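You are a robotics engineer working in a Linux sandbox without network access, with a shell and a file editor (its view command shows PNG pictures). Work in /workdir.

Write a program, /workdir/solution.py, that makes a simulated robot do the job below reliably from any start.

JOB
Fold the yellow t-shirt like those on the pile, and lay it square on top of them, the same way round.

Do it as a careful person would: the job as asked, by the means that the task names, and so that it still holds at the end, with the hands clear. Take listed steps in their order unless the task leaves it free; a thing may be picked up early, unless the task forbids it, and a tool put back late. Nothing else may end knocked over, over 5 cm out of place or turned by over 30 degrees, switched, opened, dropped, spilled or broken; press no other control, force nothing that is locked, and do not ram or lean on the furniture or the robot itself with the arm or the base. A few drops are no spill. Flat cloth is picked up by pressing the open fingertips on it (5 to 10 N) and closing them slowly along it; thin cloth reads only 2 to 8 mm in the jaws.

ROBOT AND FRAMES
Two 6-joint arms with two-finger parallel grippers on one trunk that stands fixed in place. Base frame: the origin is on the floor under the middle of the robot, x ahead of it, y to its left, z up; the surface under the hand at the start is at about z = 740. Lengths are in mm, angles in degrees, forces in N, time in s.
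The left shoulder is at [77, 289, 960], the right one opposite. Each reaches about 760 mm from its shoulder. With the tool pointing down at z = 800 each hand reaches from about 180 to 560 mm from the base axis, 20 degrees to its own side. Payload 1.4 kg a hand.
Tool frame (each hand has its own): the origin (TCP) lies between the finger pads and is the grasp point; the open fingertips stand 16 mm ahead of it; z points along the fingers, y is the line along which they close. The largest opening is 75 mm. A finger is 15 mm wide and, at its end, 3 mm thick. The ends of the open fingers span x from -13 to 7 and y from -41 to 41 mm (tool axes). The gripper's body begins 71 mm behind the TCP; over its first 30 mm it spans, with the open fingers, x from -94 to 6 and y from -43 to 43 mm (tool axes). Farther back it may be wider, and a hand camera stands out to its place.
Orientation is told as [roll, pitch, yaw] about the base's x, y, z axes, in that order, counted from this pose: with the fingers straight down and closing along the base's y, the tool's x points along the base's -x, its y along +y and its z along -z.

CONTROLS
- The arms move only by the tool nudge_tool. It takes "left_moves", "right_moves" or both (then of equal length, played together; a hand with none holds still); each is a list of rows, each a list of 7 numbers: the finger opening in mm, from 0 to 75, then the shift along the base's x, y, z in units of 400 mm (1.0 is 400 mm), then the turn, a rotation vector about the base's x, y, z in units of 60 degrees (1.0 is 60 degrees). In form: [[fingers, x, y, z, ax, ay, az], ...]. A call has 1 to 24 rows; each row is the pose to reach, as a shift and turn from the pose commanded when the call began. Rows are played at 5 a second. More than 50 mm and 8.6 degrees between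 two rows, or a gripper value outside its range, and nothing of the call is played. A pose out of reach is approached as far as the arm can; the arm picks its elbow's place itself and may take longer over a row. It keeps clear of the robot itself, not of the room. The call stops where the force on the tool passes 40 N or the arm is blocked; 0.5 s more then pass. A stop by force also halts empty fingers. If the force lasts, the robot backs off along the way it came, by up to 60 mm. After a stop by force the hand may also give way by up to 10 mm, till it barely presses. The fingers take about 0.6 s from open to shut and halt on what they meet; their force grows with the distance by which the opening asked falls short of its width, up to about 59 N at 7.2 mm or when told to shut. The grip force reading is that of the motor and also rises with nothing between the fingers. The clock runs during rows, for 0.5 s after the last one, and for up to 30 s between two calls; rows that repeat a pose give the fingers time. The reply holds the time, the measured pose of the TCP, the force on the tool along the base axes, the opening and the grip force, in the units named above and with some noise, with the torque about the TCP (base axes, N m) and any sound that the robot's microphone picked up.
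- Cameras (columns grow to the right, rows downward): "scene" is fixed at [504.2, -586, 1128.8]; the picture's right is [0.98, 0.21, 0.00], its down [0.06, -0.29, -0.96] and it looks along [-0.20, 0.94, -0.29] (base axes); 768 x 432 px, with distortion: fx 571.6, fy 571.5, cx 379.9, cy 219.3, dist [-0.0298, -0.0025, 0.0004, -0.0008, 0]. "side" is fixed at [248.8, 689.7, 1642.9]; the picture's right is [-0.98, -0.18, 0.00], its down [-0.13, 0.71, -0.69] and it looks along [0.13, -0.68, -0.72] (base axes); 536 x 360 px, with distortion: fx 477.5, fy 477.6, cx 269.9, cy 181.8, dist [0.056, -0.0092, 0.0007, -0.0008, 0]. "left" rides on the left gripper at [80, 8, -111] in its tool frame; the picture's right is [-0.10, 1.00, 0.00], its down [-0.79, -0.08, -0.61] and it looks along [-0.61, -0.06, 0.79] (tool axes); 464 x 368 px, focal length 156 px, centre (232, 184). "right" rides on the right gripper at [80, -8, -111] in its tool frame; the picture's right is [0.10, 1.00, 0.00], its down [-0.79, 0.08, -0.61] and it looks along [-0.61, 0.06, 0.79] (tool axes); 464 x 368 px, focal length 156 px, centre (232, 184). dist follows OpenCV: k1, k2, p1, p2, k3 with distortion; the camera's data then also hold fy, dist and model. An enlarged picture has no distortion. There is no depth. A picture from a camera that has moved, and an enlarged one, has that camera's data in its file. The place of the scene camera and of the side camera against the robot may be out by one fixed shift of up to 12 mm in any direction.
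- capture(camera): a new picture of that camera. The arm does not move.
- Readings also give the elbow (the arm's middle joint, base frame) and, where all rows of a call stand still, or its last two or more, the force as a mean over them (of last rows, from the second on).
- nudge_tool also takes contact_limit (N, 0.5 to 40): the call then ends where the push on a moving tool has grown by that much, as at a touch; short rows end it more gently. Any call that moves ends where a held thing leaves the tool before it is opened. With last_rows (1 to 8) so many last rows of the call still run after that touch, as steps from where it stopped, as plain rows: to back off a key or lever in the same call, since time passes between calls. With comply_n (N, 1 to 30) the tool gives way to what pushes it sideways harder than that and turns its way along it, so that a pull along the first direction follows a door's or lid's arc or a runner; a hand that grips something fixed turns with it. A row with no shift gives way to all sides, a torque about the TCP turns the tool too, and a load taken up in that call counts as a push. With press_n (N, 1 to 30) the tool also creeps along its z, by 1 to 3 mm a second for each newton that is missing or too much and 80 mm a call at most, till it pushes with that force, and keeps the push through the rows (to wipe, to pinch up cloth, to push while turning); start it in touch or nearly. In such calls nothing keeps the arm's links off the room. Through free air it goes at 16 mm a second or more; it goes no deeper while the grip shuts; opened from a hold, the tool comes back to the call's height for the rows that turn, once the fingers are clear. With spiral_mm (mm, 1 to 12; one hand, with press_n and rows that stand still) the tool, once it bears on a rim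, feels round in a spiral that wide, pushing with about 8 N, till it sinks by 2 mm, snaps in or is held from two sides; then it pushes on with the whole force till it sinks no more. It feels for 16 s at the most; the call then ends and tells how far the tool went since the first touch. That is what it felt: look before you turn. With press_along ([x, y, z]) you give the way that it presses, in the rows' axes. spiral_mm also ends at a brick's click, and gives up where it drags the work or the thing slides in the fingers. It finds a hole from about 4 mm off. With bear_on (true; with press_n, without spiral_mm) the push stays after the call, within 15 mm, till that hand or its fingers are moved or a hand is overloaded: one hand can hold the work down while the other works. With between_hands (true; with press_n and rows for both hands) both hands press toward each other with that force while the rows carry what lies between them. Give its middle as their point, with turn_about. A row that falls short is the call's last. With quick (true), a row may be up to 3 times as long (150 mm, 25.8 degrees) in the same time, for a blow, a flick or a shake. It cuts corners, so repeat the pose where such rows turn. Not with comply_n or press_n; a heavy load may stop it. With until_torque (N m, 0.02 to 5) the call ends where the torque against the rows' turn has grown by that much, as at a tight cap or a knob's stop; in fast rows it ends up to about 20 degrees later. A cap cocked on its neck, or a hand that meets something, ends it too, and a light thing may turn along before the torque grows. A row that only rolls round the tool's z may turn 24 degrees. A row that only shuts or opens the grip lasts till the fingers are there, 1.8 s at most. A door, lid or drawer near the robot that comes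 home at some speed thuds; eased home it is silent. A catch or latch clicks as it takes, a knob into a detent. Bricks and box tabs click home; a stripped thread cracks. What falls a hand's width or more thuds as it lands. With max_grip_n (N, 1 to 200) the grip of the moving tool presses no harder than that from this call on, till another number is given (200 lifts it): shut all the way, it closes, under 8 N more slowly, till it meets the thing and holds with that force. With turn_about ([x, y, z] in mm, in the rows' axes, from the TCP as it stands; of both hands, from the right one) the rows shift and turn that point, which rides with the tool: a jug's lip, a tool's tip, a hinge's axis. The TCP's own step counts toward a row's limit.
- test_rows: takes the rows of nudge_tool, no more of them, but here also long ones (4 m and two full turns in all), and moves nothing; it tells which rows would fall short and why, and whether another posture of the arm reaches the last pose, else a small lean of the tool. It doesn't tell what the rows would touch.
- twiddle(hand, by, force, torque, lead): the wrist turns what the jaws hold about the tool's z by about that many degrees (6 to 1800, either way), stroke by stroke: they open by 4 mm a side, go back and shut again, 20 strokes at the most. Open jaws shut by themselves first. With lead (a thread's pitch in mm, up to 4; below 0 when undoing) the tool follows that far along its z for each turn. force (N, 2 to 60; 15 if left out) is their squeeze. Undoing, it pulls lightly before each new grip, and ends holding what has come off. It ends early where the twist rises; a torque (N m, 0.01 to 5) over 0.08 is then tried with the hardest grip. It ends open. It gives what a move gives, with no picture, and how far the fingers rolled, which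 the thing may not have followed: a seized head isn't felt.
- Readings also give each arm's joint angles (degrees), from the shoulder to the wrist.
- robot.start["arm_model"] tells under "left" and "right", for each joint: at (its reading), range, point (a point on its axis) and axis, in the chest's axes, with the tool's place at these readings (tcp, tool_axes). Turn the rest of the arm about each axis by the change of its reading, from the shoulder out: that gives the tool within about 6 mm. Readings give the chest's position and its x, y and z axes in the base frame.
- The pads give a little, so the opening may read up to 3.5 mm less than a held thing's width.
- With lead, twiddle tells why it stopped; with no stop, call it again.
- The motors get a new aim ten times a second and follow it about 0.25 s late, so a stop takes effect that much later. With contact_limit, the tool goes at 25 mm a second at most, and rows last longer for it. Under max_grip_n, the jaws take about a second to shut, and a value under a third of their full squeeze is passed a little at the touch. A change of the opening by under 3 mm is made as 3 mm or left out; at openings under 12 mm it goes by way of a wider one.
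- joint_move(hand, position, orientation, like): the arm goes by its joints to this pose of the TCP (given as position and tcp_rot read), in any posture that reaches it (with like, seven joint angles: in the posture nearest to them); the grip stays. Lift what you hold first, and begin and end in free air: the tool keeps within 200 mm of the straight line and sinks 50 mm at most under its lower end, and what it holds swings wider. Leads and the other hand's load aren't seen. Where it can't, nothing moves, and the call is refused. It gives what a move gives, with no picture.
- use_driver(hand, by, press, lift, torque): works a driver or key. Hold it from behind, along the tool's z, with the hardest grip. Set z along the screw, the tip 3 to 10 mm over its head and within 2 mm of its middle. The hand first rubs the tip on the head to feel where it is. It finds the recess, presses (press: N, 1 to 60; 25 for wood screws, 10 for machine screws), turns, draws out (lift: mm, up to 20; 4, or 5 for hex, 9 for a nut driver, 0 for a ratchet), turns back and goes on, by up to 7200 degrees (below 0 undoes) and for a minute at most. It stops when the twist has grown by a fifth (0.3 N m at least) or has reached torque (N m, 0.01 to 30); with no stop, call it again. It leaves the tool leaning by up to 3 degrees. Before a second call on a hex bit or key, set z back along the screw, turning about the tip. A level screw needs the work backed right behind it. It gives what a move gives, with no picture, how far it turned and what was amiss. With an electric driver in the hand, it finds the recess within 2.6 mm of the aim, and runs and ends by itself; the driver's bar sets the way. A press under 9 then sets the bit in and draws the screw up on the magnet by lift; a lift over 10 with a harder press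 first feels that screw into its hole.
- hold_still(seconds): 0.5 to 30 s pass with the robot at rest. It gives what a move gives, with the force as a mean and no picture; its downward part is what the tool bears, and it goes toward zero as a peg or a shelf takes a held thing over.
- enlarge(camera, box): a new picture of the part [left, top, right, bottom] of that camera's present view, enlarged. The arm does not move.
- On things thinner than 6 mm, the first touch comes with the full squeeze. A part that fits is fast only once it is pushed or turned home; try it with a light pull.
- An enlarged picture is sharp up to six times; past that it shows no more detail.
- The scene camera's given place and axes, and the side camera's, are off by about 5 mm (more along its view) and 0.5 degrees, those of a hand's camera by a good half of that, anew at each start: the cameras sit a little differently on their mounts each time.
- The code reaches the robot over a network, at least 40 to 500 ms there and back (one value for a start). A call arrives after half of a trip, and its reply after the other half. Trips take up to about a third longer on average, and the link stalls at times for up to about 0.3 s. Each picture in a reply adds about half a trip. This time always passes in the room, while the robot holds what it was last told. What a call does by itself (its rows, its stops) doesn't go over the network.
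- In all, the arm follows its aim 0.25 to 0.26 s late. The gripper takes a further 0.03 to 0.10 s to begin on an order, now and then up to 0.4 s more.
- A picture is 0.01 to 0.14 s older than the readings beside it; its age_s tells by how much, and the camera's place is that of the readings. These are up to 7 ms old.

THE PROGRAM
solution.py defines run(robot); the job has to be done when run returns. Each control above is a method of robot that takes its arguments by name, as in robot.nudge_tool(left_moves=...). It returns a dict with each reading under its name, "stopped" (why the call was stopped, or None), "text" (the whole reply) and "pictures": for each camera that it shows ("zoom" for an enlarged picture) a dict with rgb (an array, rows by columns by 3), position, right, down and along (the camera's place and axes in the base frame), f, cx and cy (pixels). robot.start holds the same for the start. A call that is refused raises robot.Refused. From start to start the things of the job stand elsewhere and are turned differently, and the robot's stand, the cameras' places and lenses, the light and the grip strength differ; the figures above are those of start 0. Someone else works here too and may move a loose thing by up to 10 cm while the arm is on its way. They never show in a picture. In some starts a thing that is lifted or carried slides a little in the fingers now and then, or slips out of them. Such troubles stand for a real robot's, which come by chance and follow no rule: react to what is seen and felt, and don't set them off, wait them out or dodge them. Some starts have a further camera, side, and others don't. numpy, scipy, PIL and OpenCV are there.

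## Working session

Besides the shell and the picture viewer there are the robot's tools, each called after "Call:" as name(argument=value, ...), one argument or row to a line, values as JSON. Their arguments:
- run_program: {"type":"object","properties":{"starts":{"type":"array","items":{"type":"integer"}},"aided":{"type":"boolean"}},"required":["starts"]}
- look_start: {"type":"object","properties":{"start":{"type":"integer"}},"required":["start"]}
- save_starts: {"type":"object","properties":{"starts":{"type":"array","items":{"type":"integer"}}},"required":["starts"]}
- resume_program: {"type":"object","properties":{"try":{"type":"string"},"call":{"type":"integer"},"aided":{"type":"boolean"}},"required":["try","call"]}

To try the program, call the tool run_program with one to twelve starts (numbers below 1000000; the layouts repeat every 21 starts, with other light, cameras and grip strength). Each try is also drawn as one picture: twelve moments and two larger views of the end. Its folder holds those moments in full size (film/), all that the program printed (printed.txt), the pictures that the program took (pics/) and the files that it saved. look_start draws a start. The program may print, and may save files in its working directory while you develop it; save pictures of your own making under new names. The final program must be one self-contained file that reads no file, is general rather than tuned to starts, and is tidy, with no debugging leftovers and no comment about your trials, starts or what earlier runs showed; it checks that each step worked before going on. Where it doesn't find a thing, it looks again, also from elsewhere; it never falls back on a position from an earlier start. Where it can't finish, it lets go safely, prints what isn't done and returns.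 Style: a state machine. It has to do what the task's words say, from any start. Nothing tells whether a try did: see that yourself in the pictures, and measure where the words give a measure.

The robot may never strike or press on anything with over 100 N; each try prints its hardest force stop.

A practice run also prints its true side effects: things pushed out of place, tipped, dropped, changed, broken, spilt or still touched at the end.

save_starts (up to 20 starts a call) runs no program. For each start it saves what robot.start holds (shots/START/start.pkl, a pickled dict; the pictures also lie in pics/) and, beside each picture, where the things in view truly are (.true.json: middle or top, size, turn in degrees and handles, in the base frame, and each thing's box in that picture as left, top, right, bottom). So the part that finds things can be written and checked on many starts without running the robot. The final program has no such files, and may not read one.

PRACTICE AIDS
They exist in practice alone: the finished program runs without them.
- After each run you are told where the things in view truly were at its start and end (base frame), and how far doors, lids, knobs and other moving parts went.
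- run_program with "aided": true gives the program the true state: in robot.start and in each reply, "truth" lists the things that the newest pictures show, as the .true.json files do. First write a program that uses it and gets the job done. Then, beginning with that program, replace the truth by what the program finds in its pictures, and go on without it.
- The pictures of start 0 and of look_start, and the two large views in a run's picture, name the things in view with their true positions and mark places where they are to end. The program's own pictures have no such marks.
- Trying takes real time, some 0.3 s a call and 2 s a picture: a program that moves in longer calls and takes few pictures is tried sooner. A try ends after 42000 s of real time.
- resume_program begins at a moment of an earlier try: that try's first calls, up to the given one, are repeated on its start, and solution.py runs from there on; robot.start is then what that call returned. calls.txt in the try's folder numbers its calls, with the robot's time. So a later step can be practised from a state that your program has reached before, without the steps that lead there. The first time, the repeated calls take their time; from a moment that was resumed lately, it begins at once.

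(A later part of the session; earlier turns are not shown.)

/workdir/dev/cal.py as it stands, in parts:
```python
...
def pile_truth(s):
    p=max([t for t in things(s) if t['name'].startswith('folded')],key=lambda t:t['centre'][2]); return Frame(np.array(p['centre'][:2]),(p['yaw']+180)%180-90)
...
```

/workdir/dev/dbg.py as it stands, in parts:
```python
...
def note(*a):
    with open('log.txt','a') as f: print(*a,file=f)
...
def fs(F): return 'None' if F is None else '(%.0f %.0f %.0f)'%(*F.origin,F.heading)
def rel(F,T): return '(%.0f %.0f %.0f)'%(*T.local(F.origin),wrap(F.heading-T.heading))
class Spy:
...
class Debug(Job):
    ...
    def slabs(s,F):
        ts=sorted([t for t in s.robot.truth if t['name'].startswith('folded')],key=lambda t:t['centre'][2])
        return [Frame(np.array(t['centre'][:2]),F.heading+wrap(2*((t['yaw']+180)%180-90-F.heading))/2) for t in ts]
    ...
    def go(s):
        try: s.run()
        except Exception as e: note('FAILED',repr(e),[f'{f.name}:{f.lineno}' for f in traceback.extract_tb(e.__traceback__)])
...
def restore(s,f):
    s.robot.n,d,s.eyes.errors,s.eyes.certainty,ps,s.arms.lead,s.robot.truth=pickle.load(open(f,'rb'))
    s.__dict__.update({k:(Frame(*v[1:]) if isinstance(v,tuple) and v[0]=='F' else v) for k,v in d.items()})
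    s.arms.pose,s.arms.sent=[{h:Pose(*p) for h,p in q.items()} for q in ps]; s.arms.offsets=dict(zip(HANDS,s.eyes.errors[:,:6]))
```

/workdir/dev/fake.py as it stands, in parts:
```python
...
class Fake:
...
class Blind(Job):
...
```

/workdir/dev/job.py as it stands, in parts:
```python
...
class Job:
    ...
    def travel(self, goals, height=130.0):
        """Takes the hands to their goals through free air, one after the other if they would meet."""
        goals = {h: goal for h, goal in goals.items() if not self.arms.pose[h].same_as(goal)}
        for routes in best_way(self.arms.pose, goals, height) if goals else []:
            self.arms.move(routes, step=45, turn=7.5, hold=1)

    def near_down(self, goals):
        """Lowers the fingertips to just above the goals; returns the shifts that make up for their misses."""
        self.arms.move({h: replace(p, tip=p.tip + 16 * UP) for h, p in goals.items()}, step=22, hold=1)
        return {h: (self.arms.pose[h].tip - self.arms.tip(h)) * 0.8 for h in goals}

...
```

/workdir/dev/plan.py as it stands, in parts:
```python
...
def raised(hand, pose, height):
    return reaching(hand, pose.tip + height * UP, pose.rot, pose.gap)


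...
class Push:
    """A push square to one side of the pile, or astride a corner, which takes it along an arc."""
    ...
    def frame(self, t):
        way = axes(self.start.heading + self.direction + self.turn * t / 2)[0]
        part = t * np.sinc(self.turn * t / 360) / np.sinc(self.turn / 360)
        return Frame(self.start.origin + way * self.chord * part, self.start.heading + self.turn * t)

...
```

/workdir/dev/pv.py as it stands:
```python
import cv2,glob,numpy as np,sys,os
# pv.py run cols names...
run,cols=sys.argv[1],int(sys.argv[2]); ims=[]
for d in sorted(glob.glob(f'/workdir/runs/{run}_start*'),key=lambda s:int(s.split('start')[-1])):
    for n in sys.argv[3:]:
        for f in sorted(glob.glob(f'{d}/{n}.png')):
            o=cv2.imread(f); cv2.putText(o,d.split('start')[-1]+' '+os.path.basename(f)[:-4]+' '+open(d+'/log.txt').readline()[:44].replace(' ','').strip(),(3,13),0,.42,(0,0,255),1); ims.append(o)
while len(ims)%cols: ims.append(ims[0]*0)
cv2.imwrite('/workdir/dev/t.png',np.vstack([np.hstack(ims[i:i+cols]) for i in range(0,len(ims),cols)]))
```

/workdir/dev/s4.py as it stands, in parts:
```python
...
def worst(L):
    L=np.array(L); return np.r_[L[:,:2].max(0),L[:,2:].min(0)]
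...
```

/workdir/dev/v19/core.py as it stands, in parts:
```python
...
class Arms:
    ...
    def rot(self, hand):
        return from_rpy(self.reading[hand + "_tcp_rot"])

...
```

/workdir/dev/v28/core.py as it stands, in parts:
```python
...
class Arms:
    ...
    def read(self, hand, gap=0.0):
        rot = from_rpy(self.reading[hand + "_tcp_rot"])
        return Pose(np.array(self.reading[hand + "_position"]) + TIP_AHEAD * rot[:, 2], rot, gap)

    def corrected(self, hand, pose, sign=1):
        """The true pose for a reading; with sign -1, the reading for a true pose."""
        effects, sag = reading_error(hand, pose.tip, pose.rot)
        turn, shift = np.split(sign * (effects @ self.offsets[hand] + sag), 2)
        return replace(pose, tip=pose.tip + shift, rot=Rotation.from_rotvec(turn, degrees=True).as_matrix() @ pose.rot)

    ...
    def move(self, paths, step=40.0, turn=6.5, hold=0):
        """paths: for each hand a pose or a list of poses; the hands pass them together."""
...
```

```bash
cd /workdir; python3 dev/fake.py 11 2 6; cat > dev/fk.py <<'E'
# dry run of a debug experiment: fk.py exp.py layouts
import sys; args=sys.argv[1:]; __name__='x'
exec(open('/workdir/dev/fake.py').read()); import os; os.chdir('/tmp')
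exec(open('/workdir/dev/dbg.py').read()); note=lambda *a:print(*a) if a[0] in('TROUBLE','FAILED') else None
exec(open('/workdir/dev/'+args[0]).read())
class V: rgb=np.zeros((368,464,3),np.uint8)
class T2(Try):
    look=lambda s,*h:[V]; view=Blind.view; locate=Blind.locate; plan_view=shape=stage=measure=lambda *a:None; log=lambda *a:None
_keep=keep; keep=lambda *a:None
for i in args[1:]:
    f=Fake(int(i)); f.truth=[]; f.n=0; J=T2(f); J.eyes.search=lambda *a:(pile_truth(f.i),1); J.eyes.fit=lambda v,p,F:(F,1); J.eyes.overhang=lambda *a:0; J.go(); print(i,round(f.st['time']),f.worst.round())
E
python3 dev/fk.py e18.py 5; dev/mk.sh dev/core.py dev/see.py dev/plan.py dev/job.py dev/dbg.py dev/e18.py
```

```text
11 167 [ 4.  2. 24. 42.] 3; 2 145 [ 4.  2. 24. 42.] 2; 6 146 [ 3.  2. 24. 42.] 2; 5 134 [ 3.  2. 24. 42.]
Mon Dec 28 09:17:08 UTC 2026
```

Call:
run_program(
  starts=[2100,2101,2102,2103,2104,2105,2106,2107,2108,2111,2115,2119],
  aided=true,
)

```text
start 2100: the program ran to its end; ended at 237 s after 83 calls; force stops 0; side effects: none; picture: runs/029_start2100/film.png
truly, at the start (base frame, mm): yellow t-shirt middle [469.0, 71.0, 742.0], its own corners (two of the hem, then the upper outer ends) [[229.0, 225.0, 742.0], [247.0, -107.0, 742.0], [597.0, -175.0, 743.0], [571.0, 329.0, 743.0]], the middle of its top edge [672.0, 82.0, 742.0], 100% lying open; folded yellow t-shirt middle [460.0, -406.0, 771.0], turned -65.0 degrees
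truly, at the end (base frame, mm): yellow t-shirt middle [460.0, -408.0, 801.0], its own corners (two of the hem, then the upper outer ends) [[537.0, -443.0, 783.0], [548.0, -398.0, 786.0], [468.0, -361.0, 815.0], [493.0, -440.0, 783.0]], the middle of its top edge [554.0, -338.0, 788.0], 25% lying open; folded yellow t-shirt middle [464.0, -394.0, 771.0], turned -63.0 degrees; folded yellow t-shirt middle [462.0, -393.0, 750.0], turned -75.0 degrees

start 2101: the program ran to its end; ended at 216 s after 79 calls; force stops 0; side effects: none; picture: runs/029_start2101/film.png
truly, at the start (base frame, mm): yellow t-shirt middle [438.0, -22.0, 742.0], its own corners (two of the hem, then the upper outer ends) [[182.0, 103.0, 742.0], [238.0, -225.0, 742.0], [594.0, -252.0, 742.0], [508.0, 246.0, 743.0]], the middle of its top edge [638.0, 12.0, 742.0], 100% lying open; folded yellow t-shirt middle [479.0, -461.0, 771.0], turned -68.0 degrees; folded yellow t-shirt middle [476.0, -457.0, 750.0], turned -71.0 degrees
truly, at the end (base frame, mm): yellow t-shirt middle [472.0, -447.0, 794.0], its own corners (two of the hem, then the upper outer ends) [[560.0, -421.0, 783.0], [509.0, -464.0, 794.0], [483.0, -409.0, 791.0], [492.0, -491.0, 783.0]], the middle of its top edge [566.0, -391.0, 791.0], 28% lying open; folded yellow t-shirt middle [480.0, -438.0, 771.0], turned -63.0 degrees; folded yellow t-shirt middle [478.0, -442.0, 750.0], turned -71.0 degrees

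start 2102: the program ran to its end; ended at 199 s after 79 calls; force stops 0; side effects: none; picture: runs/029_start2102/film.png
truly, at the start (base frame, mm): yellow t-shirt middle [509.0, 69.0, 742.0], its own corners (two of the hem, then the upper outer ends) [[323.0, 285.0, 742.0], [245.0, -38.0, 742.0], [562.0, -203.0, 743.0], [679.0, 288.0, 743.0]], the middle of its top edge [706.0, 22.0, 742.0], 100% lying open; folded yellow t-shirt middle [335.0, -360.0, 771.0], turned -66.0 degrees; folded yellow t-shirt middle [332.0, -359.0, 750.0], turned -68.0 degrees
truly, at the end (base frame, mm): yellow t-shirt middle [347.0, -359.0, 795.0], its own corners (two of the hem, then the upper outer ends) [[436.0, -358.0, 783.0], [461.0, -355.0, 783.0], [373.0, -313.0, 791.0], [355.0, -414.0, 783.0]], the middle of its top edge [448.0, -312.0, 789.0], 26% lying open; folded yellow t-shirt middle [356.0, -356.0, 771.0], turned -69.0 degrees; folded yellow t-shirt middle [355.0, -352.0, 750.0], turned -71.0 degrees

start 2103: the program ran to its end; ended at 226 s after 85 calls; force stops 0; side effects: none; picture: runs/029_start2103/film.png
truly, at the start (base frame, mm): yellow t-shirt middle [546.0, 49.0, 742.0], its own corners (two of the hem, then the upper outer ends) [[313.0, 213.0, 742.0], [317.0, -120.0, 742.0], [664.0, -202.0, 743.0], [658.0, 302.0, 743.0]], the middle of its top edge [749.0, 51.0, 742.0], 100% lying open; folded yellow t-shirt middle [378.0, -323.0, 771.0], turned -71.0 degrees; folded yellow t-shirt middle [376.0, -317.0, 750.0], turned -74.0 degrees
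truly, at the end (base frame, mm): yellow t-shirt middle [371.0, -320.0, 795.0], its own corners (two of the hem, then the upper outer ends) [[450.0, -310.0, 783.0], [494.0, -330.0, 791.0], [392.0, -274.0, 793.0], [382.0, -369.0, 783.0]], the middle of its top edge [476.0, -286.0, 787.0], 27% lying open; folded yellow t-shirt middle [380.0, -324.0, 771.0], turned -74.0 degrees; folded yellow t-shirt middle [385.0, -316.0, 750.0], turned -77.0 degrees

start 2104: the program ran to its end; ended at 189 s after 79 calls; force stops 0; side effects: none; picture: runs/029_start2104/film.png
truly, at the start (base frame, mm): yellow t-shirt middle [501.0, 123.0, 742.0], its own corners (two of the hem, then the upper outer ends) [[298.0, 324.0, 742.0], [246.0, -5.0, 742.0], [575.0, -144.0, 743.0], [654.0, 354.0, 743.0]], the middle of its top edge [701.0, 91.0, 742.0], 100% lying open; folded yellow t-shirt middle [365.0, -300.0, 771.0], turned -57.0 degrees; folded yellow t-shirt middle [360.0, -301.0, 750.0], turned -59.0 degrees
truly, at the end (base frame, mm): yellow t-shirt middle [386.0, -295.0, 794.0], its own corners (two of the hem, then the upper outer ends) [[473.0, -259.0, 783.0], [492.0, -260.0, 782.0], [382.0, -236.0, 791.0], [429.0, -337.0, 783.0]], the middle of its top edge [479.0, -244.0, 794.0], 26% lying open; folded yellow t-shirt middle [384.0, -299.0, 771.0], turned -59.0 degrees; folded yellow t-shirt middle [384.0, -295.0, 750.0], turned -62.0 degrees

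start 2105: the program ran to its end; ended at 236 s after 90 calls; force stops 0; side effects: none; picture: runs/029_start2105/film.png
truly, at the start (base frame, mm): yellow t-shirt middle [492.0, 46.0, 742.0], its own corners (two of the hem, then the upper outer ends) [[278.0, 235.0, 742.0], [245.0, -96.0, 742.0], [581.0, -216.0, 743.0], [631.0, 286.0, 743.0]], the middle of its top edge [694.0, 26.0, 742.0], 100% lying open; folded yellow t-shirt middle [551.0, -382.0, 771.0], turned -108.0 degrees; folded yellow t-shirt middle [550.0, -377.0, 750.0], turned -110.0 degrees
truly, at the end (base frame, mm): yellow t-shirt middle [547.0, -362.0, 796.0], its own corners (two of the hem, then the upper outer ends) [[619.0, -395.0, 783.0], [642.0, -439.0, 783.0], [598.0, -339.0, 796.0], [526.0, -408.0, 782.0]], the middle of its top edge [654.0, -385.0, 784.0], 26% lying open; folded yellow t-shirt middle [559.0, -361.0, 771.0], turned -104.0 degrees; folded yellow t-shirt middle [553.0, -363.0, 750.0], turned -106.0 degrees

start 2106: the program ran to its end; ended at 178 s after 76 calls; force stops 0; side effects: none; picture: runs/029_start2106/film.png
truly, at the start (base frame, mm): yellow t-shirt middle [480.0, 128.0, 742.0], its own corners (two of the hem, then the upper outer ends) [[249.0, 295.0, 742.0], [248.0, -38.0, 742.0], [594.0, -125.0, 743.0], [595.0, 380.0, 743.0]], the middle of its top edge [683.0, 127.0, 742.0], 100% lying open; folded yellow t-shirt middle [318.0, -354.0, 771.0], turned -73.0 degrees; folded yellow t-shirt middle [316.0, -347.0, 750.0], turned -75.0 degrees
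truly, at the end (base frame, mm): yellow t-shirt middle [327.0, -346.0, 794.0], its own corners (two of the hem, then the upper outer ends) [[419.0, -338.0, 783.0], [443.0, -348.0, 783.0], [335.0, -310.0, 794.0], [346.0, -392.0, 783.0]], the middle of its top edge [427.0, -305.0, 790.0], 27% lying open; folded yellow t-shirt middle [339.0, -345.0, 771.0], turned -69.0 degrees; folded yellow t-shirt middle [332.0, -348.0, 750.0], turned -71.0 degrees

start 2107: the program ran to its end; ended at 185 s after 71 calls; force stops 0; side effects: none; picture: runs/029_start2107/film.png
truly, at the start (base frame, mm): yellow t-shirt middle [473.0, 79.0, 742.0], its own corners (two of the hem, then the upper outer ends) [[238.0, 240.0, 742.0], [245.0, -93.0, 742.0], [593.0, -171.0, 743.0], [582.0, 334.0, 743.0]], the middle of its top edge [676.0, 83.0, 742.0], 100% lying open; folded yellow t-shirt middle [430.0, -318.0, 771.0], turned -117.0 degrees; folded yellow t-shirt middle [428.0, -309.0, 750.0], turned -120.0 degrees
truly, at the end (base frame, mm): yellow t-shirt middle [425.0, -348.0, 794.0], its own corners (two of the hem, then the upper outer ends) [[476.0, -404.0, 783.0], [479.0, -449.0, 783.0], [462.0, -341.0, 791.0], [414.0, -413.0, 783.0]], the middle of its top edge [533.0, -389.0, 786.0], 28% lying open; folded yellow t-shirt middle [434.0, -346.0, 771.0], turned -115.0 degrees; folded yellow t-shirt middle [429.0, -314.0, 750.0], turned -127.0 degrees

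start 2108: the program ran to its end; ended at 189 s after 73 calls; force stops 0; side effects: tee pile was pushed out of place; picture: runs/029_start2108/film.png
truly, at the start (base frame, mm): yellow t-shirt middle [501.0, 146.0, 742.0], its own corners (two of the hem, then the upper outer ends) [[250.0, 281.0, 742.0], [293.0, -49.0, 742.0], [647.0, -90.0, 743.0], [582.0, 410.0, 743.0]], the middle of its top edge [702.0, 172.0, 742.0], 100% lying open; folded yellow t-shirt middle [453.0, -330.0, 771.0], turned -89.0 degrees; folded yellow t-shirt middle [451.0, -327.0, 750.0], turned -91.0 degrees
truly, at the end (base frame, mm): yellow t-shirt middle [431.0, -353.0, 795.0], its own corners (two of the hem, then the upper outer ends) [[485.0, -398.0, 783.0], [518.0, -436.0, 783.0], [482.0, -343.0, 795.0], [407.0, -409.0, 782.0]], the middle of its top edge [546.0, -371.0, 783.0], 28% lying open; folded yellow t-shirt middle [444.0, -353.0, 771.0], turned -105.0 degrees; folded yellow t-shirt middle [430.0, -306.0, 750.0], turned -123.0 degrees

start 2111: the program ran to its end; ended at 215 s after 78 calls; force stops 0; side effects: none; picture: runs/029_start2111/film.png
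truly, at the start (base frame, mm): yellow t-shirt middle [507.0, 160.0, 742.0], its own corners (two of the hem, then the upper outer ends) [[230.0, 227.0, 742.0], [355.0, -81.0, 742.0], [708.0, -31.0, 742.0], [518.0, 437.0, 742.0]], the middle of its top edge [695.0, 236.0, 742.0], 100% lying open; folded yellow t-shirt middle [539.0, -257.0, 771.0], turned -78.0 degrees; folded yellow t-shirt middle [538.0, -248.0, 750.0], turned -81.0 degrees
truly, at the end (base frame, mm): yellow t-shirt middle [564.0, -240.0, 796.0], its own corners (two of the hem, then the upper outer ends) [[647.0, -248.0, 783.0], [661.0, -268.0, 783.0], [595.0, -192.0, 793.0], [583.0, -288.0, 783.0]], the middle of its top edge [676.0, -233.0, 783.0], 26% lying open; folded yellow t-shirt middle [539.0, -239.0, 750.0], turned -85.0 degrees; folded yellow t-shirt middle [566.0, -242.0, 771.0], turned -84.0 degrees

start 2115: the program ran to its end; ended at 232 s after 89 calls; force stops 0; side effects: none; picture: runs/029_start2115/film.png
truly, at the start (base frame, mm): yellow t-shirt middle [515.0, -30.0, 742.0], its own corners (two of the hem, then the upper outer ends) [[267.0, 111.0, 742.0], [303.0, -220.0, 742.0], [656.0, -268.0, 743.0], [602.0, 234.0, 743.0]], the middle of its top edge [717.0, -8.0, 742.0], 100% lying open; folded yellow t-shirt middle [484.0, -490.0, 771.0], turned -69.0 degrees; folded yellow t-shirt middle [482.0, -487.0, 750.0], turned -71.0 degrees
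truly, at the end (base frame, mm): yellow t-shirt middle [511.0, -472.0, 795.0], its own corners (two of the hem, then the upper outer ends) [[598.0, -452.0, 783.0], [647.0, -462.0, 782.0], [516.0, -419.0, 798.0], [527.0, -511.0, 783.0]], the middle of its top edge [605.0, -432.0, 790.0], 27% lying open; folded yellow t-shirt middle [496.0, -468.0, 750.0], turned -81.0 degrees; folded yellow t-shirt middle [525.0, -467.0, 771.0], turned -63.0 degrees

start 2119: the program ran to its end; ended at 248 s after 91 calls; force stops 0; side effects: none; picture: runs/029_start2119/film.png
truly, at the start (base frame, mm): yellow t-shirt middle [463.0, 18.0, 742.0], its own corners (two of the hem, then the upper outer ends) [[201.0, 131.0, 742.0], [273.0, -194.0, 742.0], [630.0, -203.0, 743.0], [520.0, 289.0, 743.0]], the middle of its top edge [661.0, 62.0, 742.0], 100% lying open; folded yellow t-shirt middle [474.0, -481.0, 771.0], turned -77.0 degrees; folded yellow t-shirt middle [473.0, -472.0, 750.0], turned -79.0 degrees
truly, at the end (base frame, mm): yellow t-shirt middle [465.0, -465.0, 794.0], its own corners (two of the hem, then the upper outer ends) [[545.0, -463.0, 783.0], [562.0, -492.0, 783.0], [491.0, -419.0, 791.0], [489.0, -519.0, 783.0]], the middle of its top edge [578.0, -456.0, 783.0], 27% lying open; folded yellow t-shirt middle [473.0, -466.0, 771.0], turned -82.0 degrees; folded yellow t-shirt middle [441.0, -464.0, 750.0], turned -83.0 degrees
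```

```bash
cd /workdir; python3 dev/sm.py 029; for s in 2107 2108 2111 2115 2119 2100; do echo "## $s"; sed -n '/== fold_onto/,$p' runs/029_start$s/log.txt | grep -E '^(see pile|push|END|STOP|TROUBLE)' | grep -v 'None' | cut -c1-130; done; python3 dev/pv.py 029 6 end
```

```text
    gapL/R  |  hang: L, Rz, hem, slv                        | print        ag over | corners FR FL RL RR                    | neck    slvRz top
2100 6.6 8.2 | -132   -4  337  346   -4  -65   86  -29   43 |    9    5   -1   86    4 |   84  -88  118   60 -102   57  -92  -92 |  103    6  833
2101 6.1 5.3 | -142   -1  337  343   34   12   91  -49   31 |    1    4   -1   91    8 |   80 -101   99   81 -100   92 -101  -86 |   97    1  819
2102 5.4 5.0 | -139    4  337  346   38   -5  101  -37   40 |    0   16    3   86    8 |   96  -84   95   81 -112   81 -100  -83 |  101    6  821
2103 7.0 5.1 | -135    1  340  344   31  -16  101  -49   30 |    6   16    1   88    8 |  106  -86  101   89 -109   89  -91  -85 |  101    7  823
2104 4.7 5.6 | -142    7  337  344   51   -8  108  -16   34 |   11   13   -5   89   10 |  111  -80  111   84  -93   85  -95  -75 |  109   -3  817
2105 3.7 6.1 | -145    0  338  344   23  -12   99  -47   23 |    0    7   -1   82   10 |   92  -93   96   79 -110   80  -97  -88 |   97    1  824
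2106 6.0 5.5 | -136    3  337  344   45   -9   97  -29   43 |   -2   20   -2   81   10 |   94  -88  107   76  -98  101 -108  -77 |   96    3  819
2107 4.5 6.5 | -143   -2  337  346   27  -26   87  -18   16 |    5   11   -1   88   10 |  102  -89  108   83 -105   84 -101  -83 |  107    3  823
2108 4.6 5.5 | -138   -2  338  346   17   -6   96  -49   21 |    5   13    1  100   12 |   86 -104  105   78 -114   93 -100  -80 |  103    8  821
2111 4.5 6.0 | -130    7  338  344   45   -6  106  -17   33 |   14   13   -2   92    4 |   93  -94  110   88  -99   64 -109  -70 |  108   -1  830
2115 5.6 6.5 | -135   -2  341  343   29   -2   96  -63   36 |  -11   -3   -1   74    8 |   95  -94  103   69 -104   82 -106  -85 |   85   -7  831
2119 4.8 7.1 | -142   -4  337  346   33    2  100  -25   27 |    7    6   -5   94    6 |   87  -94  107   83 -100   90 -107  -80 |  103   -7  830
mean        | -138    1  338  345   31  -12   97  -36   31 |    4   10   -1   88    8 |   94  -91  105   79 -104   83 -101  -82 |  101    1  824
sd          |    5    4    1    1   14   18    6   15    8 |    6    6    2    6    2 |    9    7    6    8    6   12    6    6 |    6    5    5
## 2107
see pile #56 (434 -207 -68) 0.74 0.77 moved (5 -6 -4) true (-8 6 3) (-4 6 5)
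see pile #58 (435 -209 -68) 0.75 0.75 moved (1 1 -0) true (-9 6 3) (-6 5 5)
push 2.2 315/100/32 0.0s
see pile #64 (420 -282 -38) 0.72 0.58 moved (-18 19 -2) true (-8 27 -6) (14 3 6)
push 2.2 315/30/8 0.0s
see pile #70 (416 -334 -29) 0.74 0.68 moved (2 -25 0) true (2 24 -8) (22 -2 4)
END (1 -1 -10) (20 -28 2)
## 2108
see pile #64 (434 -199 -68) 0.77 0.66 moved (4 -4 -4) true (-7 3 2) (-5 3 4)
see pile #66 (433 -201 -68) 0.77 0.68 moved (2 -1 -0) true (-9 4 2) (-7 4 4)
push 2.2 315/160/56 0.0s
see pile #72 (444 -339 -8) 0.71 0.42 moved (-7 20 5) true (-18 31 -25) (2 -14 -7)
END (-20 22 -35) (-7 -25 -17)
## 2111
see pile #56 (431 -200 -63) 0.81 0.75 moved (5 -1 -2) true (-12 -7 -1) (-9 -8 1)
see pile #58 (432 -203 -63) 0.80 0.78 moved (2 -1 -0) true (-14 -7 -1) (-11 -7 1)
push 3 315/170/56 0.0s
see pile #65 (446 -358 -16) 0.72 0.60 moved (-16 10 -9) true (-8 24 -3) (12 3 9)
push 2.2 90/170/0 0.5s
see pile #71 (500 -192 -16) 0.70 0.74 moved (5 4 0) true (-6 -14 0) (25 -11 1)
push 2.2 315/70/16 0.0s
see pile #77 (571 -237 5) 0.70 0.65 moved (29 11 5) true (-32 1 -0) (-6 -4 1)
END (-6 19 -8) (20 10 -7)
## 2115
see pile #57 (437 -200 -66) 0.80 0.82 moved (-4 -1 -1) true (-1 3 -1) (2 3 2)
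see pile #59 (437 -199 -66) 0.80 0.79 moved (-0 1 -0) true (-1 3 -1) (2 2 2)
push 2.2 315/190/56 0.1s
see pile #66 (454 -374 -13) 0.75 0.48 moved (-9 13 -3) true (-18 23 -18) (5 -11 -5)
push 2.2 315/40/0 0.1s
see pile #74 (449 -441 -42) 0.76 0.63 moved (-18 -39 -29) true (0 34 -3) (31 11 11)
push 2.2 90/60/24 0.0s
see pile #82 (496 -400 -19) 0.78 0.47 moved (19 -4 -1) true (-5 8 -18) (30 -2 1)
push 2.2 270/80/32 0.0s
see pile #88 (488 -479 17) 0.72 0.65 moved (-4 1 4) true (11 8 -8) (39 1 10)
END (23 16 -13) (50 6 5)
## 2119
see pile #57 (440 -203 -68) 0.86 0.77 moved (4 -1 -1) true (-8 3 -0) (-6 1 2)
see pile #59 (440 -204 -68) 0.84 0.81 moved (1 -0 -1) true (-9 2 0) (-7 0 2)
push 2.2 315/200/56 0.2s
see pile #66 (456 -381 -10) 0.75 0.49 moved (-5 21 2) true (-19 24 -18) (2 -11 -5)
push 2.2 270/90/24 0.0s
see pile #72 (442 -478 14) 0.72 0.57 moved (-18 -2 -0) true (0 14 -4) (23 -16 10)
push 2.6 90/220/-48 2.0s
see pile #78 (503 -282 -35) 0.77 0.69 moved (30 -5 -0) true (-41 -1 2) (-3 -1 3)
push 2.2 270/80/24 0.0s
see pile #84 (475 -346 -13) 0.76 0.76 moved (1 10 -3) true (-35 -6 0) (-2 -0 2)
push 2.2 270/130/24 0.0s
see pile #90 (472 -467 7) 0.80 0.80 moved (2 9 -3) true (-31 7 -0) (1 1 1)
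END (-26 27 -7) (4 17 -6)
## 2100
see pile #56 (431 -204 -61) 0.64 0.58 moved (4 -2 2) true (-9 6 -2) (-5 5 -0)
see pile #58 (430 -203 -61) 0.64 0.66 moved (-2 -0 -0) true (-7 6 -2) (-4 6 -0)
push 2.2 315/140/48 0.1s
see pile #64 (434 -347 -25) 0.68 0.55 moved (-14 -9 -12) true (-3 27 -1) (10 14 3)
push 2.2 90/40/16 0.0s
see pile #70 (439 -330 -17) 0.68 0.55 moved (-3 -22 -8) true (2 19 -4) (8 20 9)
push 2.2 90/30/8 0.0s
see pile #76 (444 -316 -6) 0.68 0.53 moved (1 -16 3) true (6 10 -7) (10 15 6)
push 2.2 270/90/24 0.0s
see pile #82 (461 -408 17) 0.76 0.64 moved (6 -5 -1) true (5 14 -2) (7 13 10)
END (12 14 -10) (14 12 2)
```

View /workdir/dev/t.png

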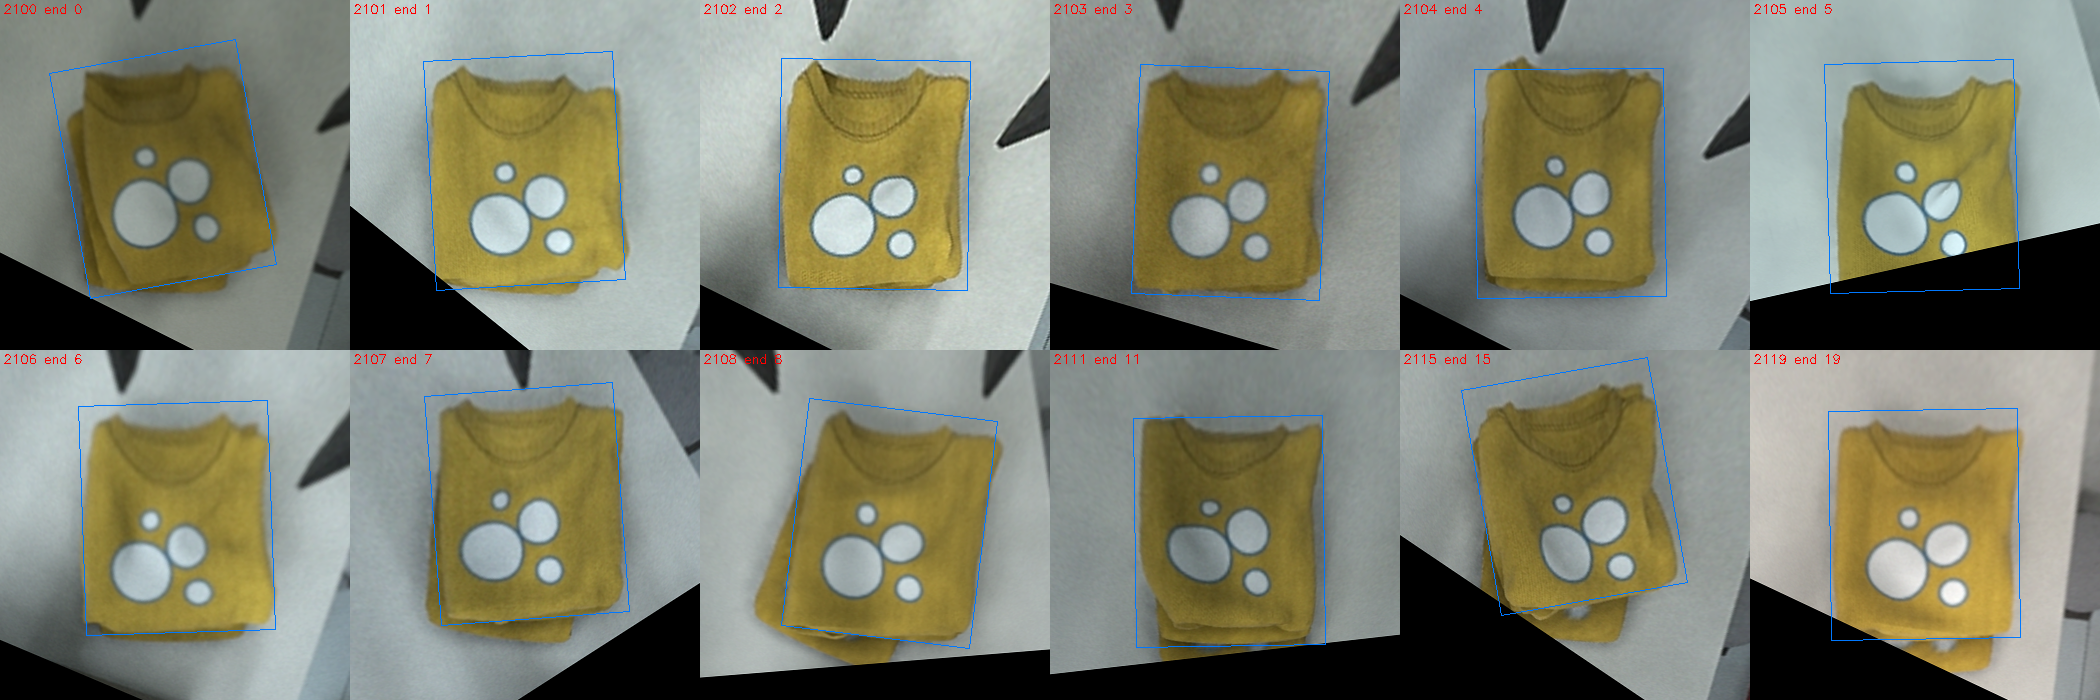

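```bash
cd /workdir; for s in 2101 2102 2103 2104 2105 2106; do echo "## $s"; sed -n '/== fold_onto/,$p' runs/029_start$s/log.txt | grep -E '^(see pile|push|END|STOP|TROUBLE)' | grep -v 'None' | sed 's/see pile #[0-9]* //' | cut -c1-130; done; grep -E '^(ST|see halved|- pinched)' runs/029_start2100/log.txt | sed 's/\. / /g; s/  */ /g'; python3 dev/pv.py 029 6 fold
```

```text
## 2101
(427 -204 -65) 0.83 0.53 moved (-3 -7 -1) true (-1 7 0) (2 8 2)
(427 -202 -65) 0.83 0.50 moved (-1 1 0) true (0 6 0) (3 7 2)
push 2.2 315/180/56 0.3s
(440 -381 -15) 0.82 0.74 moved (-12 -2 -5) true (3 8 -0) (8 7 3)
push 2.2 90/60/24 0.0s
(443 -335 7) 0.81 0.64 moved (-2 -13 -3) true (8 5 -4) (10 6 4)
push 2.2 270/120/16 0.0s
(476 -441 24) 0.83 0.73 moved (6 8 1) true (1 -2 -5) (5 1 3)
END (9 17 -4) (13 20 4)
## 2102
(432 -198 -63) 0.78 0.76 moved (4 0 -1) true (-9 -3 -1) (-4 -3 1)
(433 -200 -64) 0.79 0.70 moved (3 0 -0) true (-12 -3 -0) (-7 -3 2)
push 2.2 270/200/80 0.1s
(360 -381 20) 0.86 0.84 moved (7 0 4) true (3 9 -3) (2 2 -1)
push 2.2 90/30/0 0.0s
(356 -357 22) 0.86 0.83 moved (4 -6 2) true (1 5 -3) (1 1 -1)
END (21 -0 -6) (20 -4 -4)
## 2103
(429 -191 -66) 0.80 0.82 moved (-3 -1 -1) true (-5 -3 -0) (-2 -3 2)
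(435 -199 -65) 0.80 0.55 moved (9 2 0) true (-15 -5 -1) (-11 -4 1)
push 2.2 180/50/24 0.1s
(412 -153 -53) 0.77 0.71 moved (1 9 -12) true (-1 -4 -3) (-3 -2 1)
push 2.2 315/50/16 0.1s
(416 -201 -38) 0.83 0.63 moved (2 5 -1) true (-13 -2 -5) (-12 -5 -1)
push 2.2 270/120/56 0.0s
(385 -317 18) 0.86 0.75 moved (-8 4 1) true (0 1 -5) (-7 -5 -2)
END (6 6 -6) (-1 1 -3)
## 2104
(439 -201 -66) 0.83 0.83 moved (11 -0 -1) true (-16 -7 -0) (-12 -8 2)
(440 -203 -66) 0.85 0.80 moved (3 -1 -0) true (-19 -7 0) (-15 -7 2)
push 2.2 180/80/24 0.0s
(413 -143 -53) 0.83 0.87 moved (18 10 -11) true (-12 -6 -2) (-12 -8 1)
push 2.2 270/170/80 0.0s
(393 -299 30) 0.84 0.55 moved (22 -1 4) true (-6 8 -2) (-8 5 1)
END (13 -5 -6) (11 -9 -3)
## 2105
(440 -202 -65) 0.77 0.64 moved (-1 -4 1) true (-1 3 -3) (1 1 -0)
(440 -199 -65) 0.77 0.69 moved (-3 1 -0) true (2 2 -3) (4 1 0)
push 2.6 0/90/24 1.0s
(494 -278 -50) 0.77 0.77 moved (5 -5 -9) true (-7 2 -4) (-3 -0 -1)
push 2.2 315/150/32 0.3s
(515 -424 -19) 0.72 0.65 moved (-9 -2 -1) true (-4 10 -2) (1 5 -0)
push 2.2 90/80/8 0.0s
(534 -353 -7) 0.76 0.72 moved (-0 -6 4) true (-2 -8 -3) (-1 1 -1)
push 2.2 90/20/-8 0.0s
(538 -340 -10) 0.74 0.74 moved (2 -6 5) true (-4 -7 -4) (-2 -1 -2)
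push 2.2 315/40/-8 0.0s
(559 -365 -15) 0.67 0.64 moved (-3 8 2) true (-6 0 -1) (-1 4 1)
END (-8 17 1) (-2 21 3)
## 2106
(437 -198 -63) 0.76 0.59 moved (0 -0 -1) true (-7 -3 -1) (-2 -3 2)
(438 -200 -63) 0.76 0.56 moved (2 -1 -0) true (-9 -2 -1) (-4 -2 2)
push 2.2 270/160/72 0.1s
(340 -351 -7) 0.81 0.70 moved (-25 -5 -15) true (-3 10 -3) (2 2 6)
push 2.2 270/90/24 0.0s
(358 -442 17) 0.83 0.72 moved (9 -4 0) true (1 11 -1) (3 -5 8)
push 2.2 90/100/0 0.0s
(331 -346 19) 0.80 0.78 moved (3 -1 2) true (-0 -2 0) (8 -1 2)
END (16 4 2) (23 5 4)
- pinched #10 t=24.3 w221 | l [453 210 741.] e[-2 -0 -3.] F[-6 1 4.] g3.7 | r [467 -75 743.] e[-3 -1 -4.] F[-5 -2 3.] g2.6
see halved shirt #17 (492 168 -51) 0.78 0.98 moved (-4 4 1) corners [ 86 176 80 -136 -11 -177 30 178.] neck [106 8.] top 769.0
see halved shirt #37 (492 168 -51) 0.80 0.98 moved (0 0 -0) corners [ 85 176 80 -136 -10 -177 28 178.] neck [106 8.] top 769.0
see halved shirt #40 (490 160 -51) 0.80 0.99 moved (5 -7 -0) corners [ 79 184 75 -128 -15 -170 23 185.] neck [101 15.] top 769.0
- pinched #44 t=111.5 w317 | l [372 174 747.] e[ 3 -3 -0.] F[-3 0 6.] g6.6 | r [446 75 746.] e[-3 4 3.] F[9 5 6.] g8.2
ST a L [-132 -4 337.] R [ -2 7 346.] hemL [ -4 -65 86.] slvL [-29 43 21.] neck [ 46 3 268.] c [-57 12 226.] hemR [ 30 -11 315.] slvR [-32 -6 220.]
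```

View /workdir/dev/t.png

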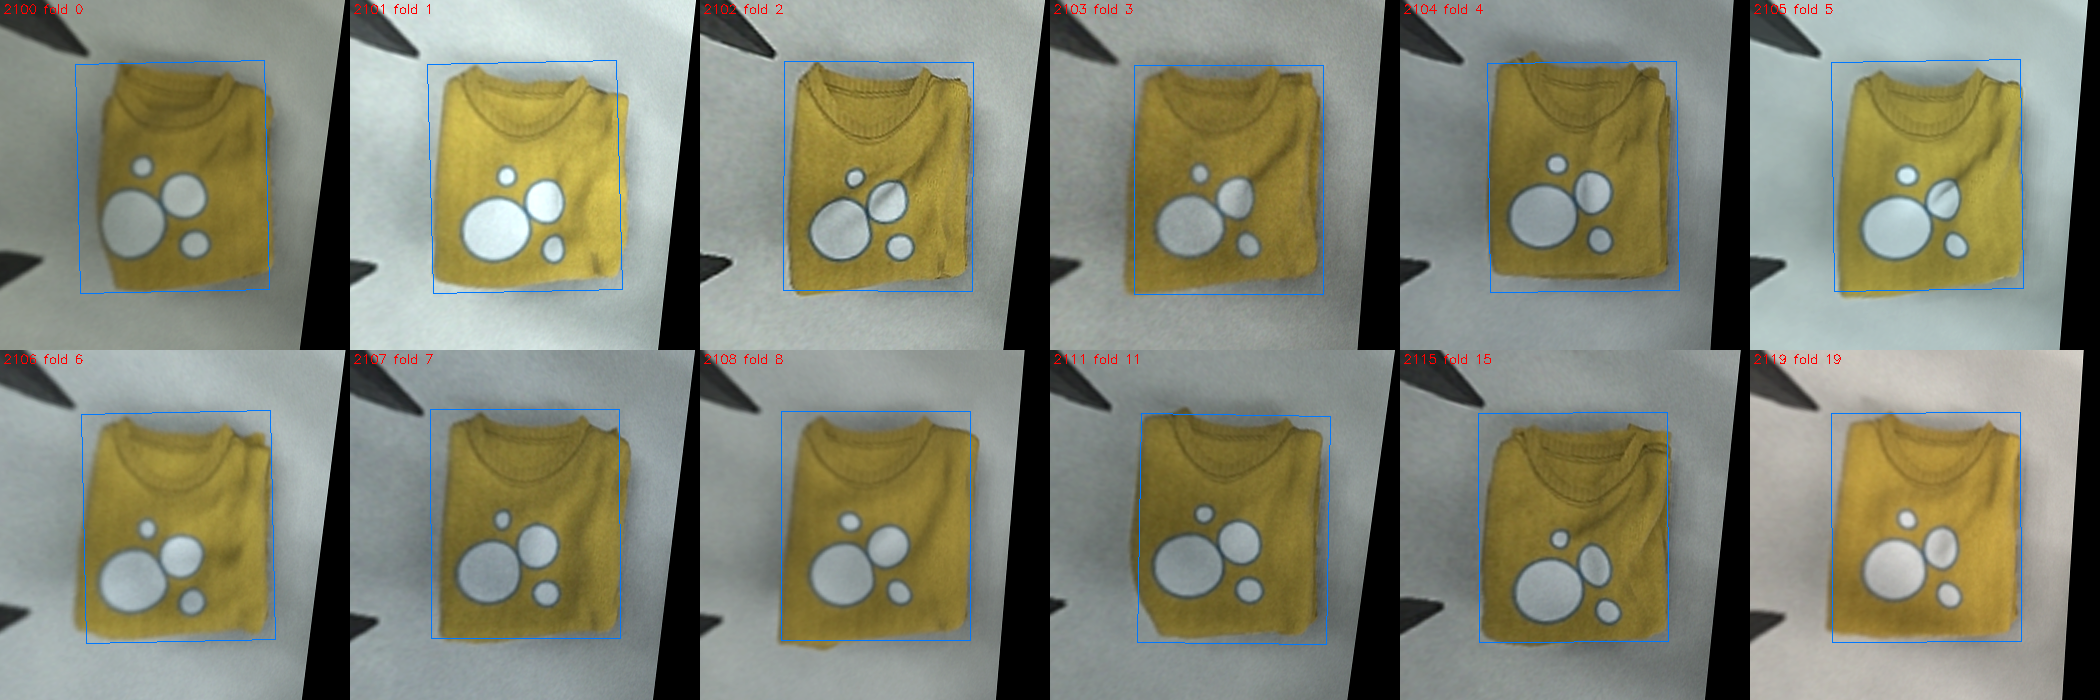

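```bash
cd /workdir; sed -n '66,73p' runs/029_start2108/calls.txt | cut -c1-260; grep KEEP runs/029_start21{08,19,07,11,15,00}/log.txt; cat > dev/e19.py <<'E'
class Try(Debug):
    def return_pile(s):
        T=s.slabs(s.pile); note('slabs',*[fs(t) for t in T],'est',fs(s.pile))
        for push in PUSHES:
            push=Push(s.pile,*push); path=push.path(150,8)
            s.travel({"right": raised("right", path[0], 85)})
            miss=s.near_down({"right": path[0]})["right"]; note('miss',miss)
            path=[replace(p,tip=p.tip+miss*(k<2)) for k,p in enumerate(path)]
            for k,p in enumerate(path[:-1]):
                s.arms.move({"right":p},step=20,turn=6)
                r=s.robot.capture(camera='scene'); R=s.arms.corrected('right',s.arms.read('right'))
                note(k,'tip',R.tip,'e',R.tip-p.tip,'y-slope %.1f'%(37*R.rot[2,1]),'lean %.0f'%np.degrees(np.arccos(-R.rot[2,2])),*[rel(t,push.frame(np.clip((k-1)/8,0,1))) for t in s.slabs(s.pile)],np.array(s.arms.reading['right_ft_force']))
                if k in (1,3): cv2.imwrite(f'p{k}.png',s.look('right')[0].rgb[:,:,::-1])
PUSHES=[(315,160,56)]
def run(robot):
    J=Try(Spy(robot)); restore(J,'/workdir/runs/029_start2108/laid.pkl'); J.return_pile()
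E
dev/mk.sh dev/core.py dev/see.py dev/plan.py dev/job.py dev/dbg.py dev/e19.py
```

```text
66 166.4 s capture
67 170.8 s nudge_tool
68 172.7 s nudge_tool
69 178.1 s nudge_tool
70 179.7 s nudge_tool
71 185.1 s nudge_tool
72 185.3 s capture
73 188.5 s nudge_tool
runs/029_start2108/log.txt:KEEP halved 43
runs/029_start2108/log.txt:KEEP laid 64
runs/029_start2119/log.txt:KEEP halved 36
runs/029_start2119/log.txt:KEEP laid 57
runs/029_start2107/log.txt:KEEP halved 35
runs/029_start2107/log.txt:KEEP laid 56
runs/029_start2111/log.txt:KEEP halved 35
runs/029_start2111/log.txt:KEEP laid 56
runs/029_start2115/log.txt:KEEP halved 36
runs/029_start2115/log.txt:KEEP laid 57
runs/029_start2100/log.txt:KEEP halved 35
runs/029_start2100/log.txt:KEEP laid 56
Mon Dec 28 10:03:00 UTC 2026
```

Call:
resume_program(
  try="029_start2108",
  call=64,
  aided=true,
)

```text
start 2108: the program ran to its end; ended at 186 s after 24 calls; force stops 0; side effects: tee pile is still touched; tee pile is still touched; kid tee is still touched; picture: runs/030_start2108/film.png
truly, at the start (base frame, mm): yellow t-shirt middle [501.0, 146.0, 742.0], its own corners (two of the hem, then the upper outer ends) [[250.0, 281.0, 742.0], [293.0, -49.0, 742.0], [647.0, -90.0, 743.0], [582.0, 410.0, 743.0]], the middle of its top edge [702.0, 172.0, 742.0], 100% lying open; folded yellow t-shirt middle [453.0, -330.0, 771.0], turned -89.0 degrees; folded yellow t-shirt middle [451.0, -327.0, 750.0], turned -91.0 degrees
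truly, at the end (base frame, mm): yellow t-shirt middle [433.0, -352.0, 795.0], its own corners (two of the hem, then the upper outer ends) [[484.0, -400.0, 783.0], [516.0, -439.0, 783.0], [485.0, -345.0, 795.0], [407.0, -407.0, 782.0]], the middle of its top edge [547.0, -375.0, 783.0], 28% lying open; folded yellow t-shirt middle [439.0, -316.0, 750.0], turned -120.0 degrees; folded yellow t-shirt middle [446.0, -351.0, 771.0], turned -107.0 degrees
```

```bash
cd /workdir; cat runs/030_start2108/log.txt; python3 -c "
import cv2,numpy as np
d='/workdir/runs/030_start2108/'
cv2.imwrite('/workdir/dev/t.png',np.hstack([cv2.resize(cv2.imread(d+f)[60:300,100:370],None,fx=2.5,fy=2.5,interpolation=cv2.INTER_CUBIC) for f in('p1.png','p3.png')]))"
```

```text
slabs (434 -191 -66) (435 -193 -64) est (434 -199 -68)
miss [ 1. -1.  1.]
0 tip [489. -35. 757.] e [-1.  2.  2.] y-slope -0.8 lean 12 (-7 3 2) (-5 3 4) [0. 1. 2.]
1 tip [469. -84. 758.] e [1. 4. 3.] y-slope -0.1 lean 1 (-7 3 2) (-2 2 5) [ 3.  2. -1.]
2 tip [453. -93. 761.] e [ 7. 10.  7.] y-slope -1.7 lean 9 (-15 15 -4) (-9 13 0) [-10.  -7.   2.]
3 tip [ 429. -115.  760.] e [2. 7. 6.] y-slope -0.6 lean 11 (-19 20 -6) (-8 13 0) [9. 8. 2.]
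4 tip [ 414. -134.  762.] e [3. 9. 8.] y-slope -0.8 lean 11 (-21 26 -8) (-10 14 0) [5. 7. 2.]
5 tip [ 401. -156.  762.] e [ 4. 10.  8.] y-slope -1.2 lean 11 (-22 32 -10) (-7 14 -1) [5. 8. 3.]
6 tip [ 392. -179.  763.] e [ 6. 11.  9.] y-slope -1.3 lean 11 (-21 36 -12) (-6 15 -2) [4. 9. 4.]
7 tip [ 385. -205.  764.] e [ 7. 11. 10.] y-slope -1.8 lean 12 (-20 38 -14) (-4 13 -3) [3. 7. 5.]
8 tip [ 382. -234.  764.] e [ 8.  8. 10.] y-slope -1.5 lean 12 (-18 39 -16) (-2 10 -4) [3. 6. 6.]
9 tip [ 380. -262.  764.] e [ 8.  6. 10.] y-slope -1.3 lean 13 (-17 40 -18) (-3 7 -5) [2. 6. 6.]
```

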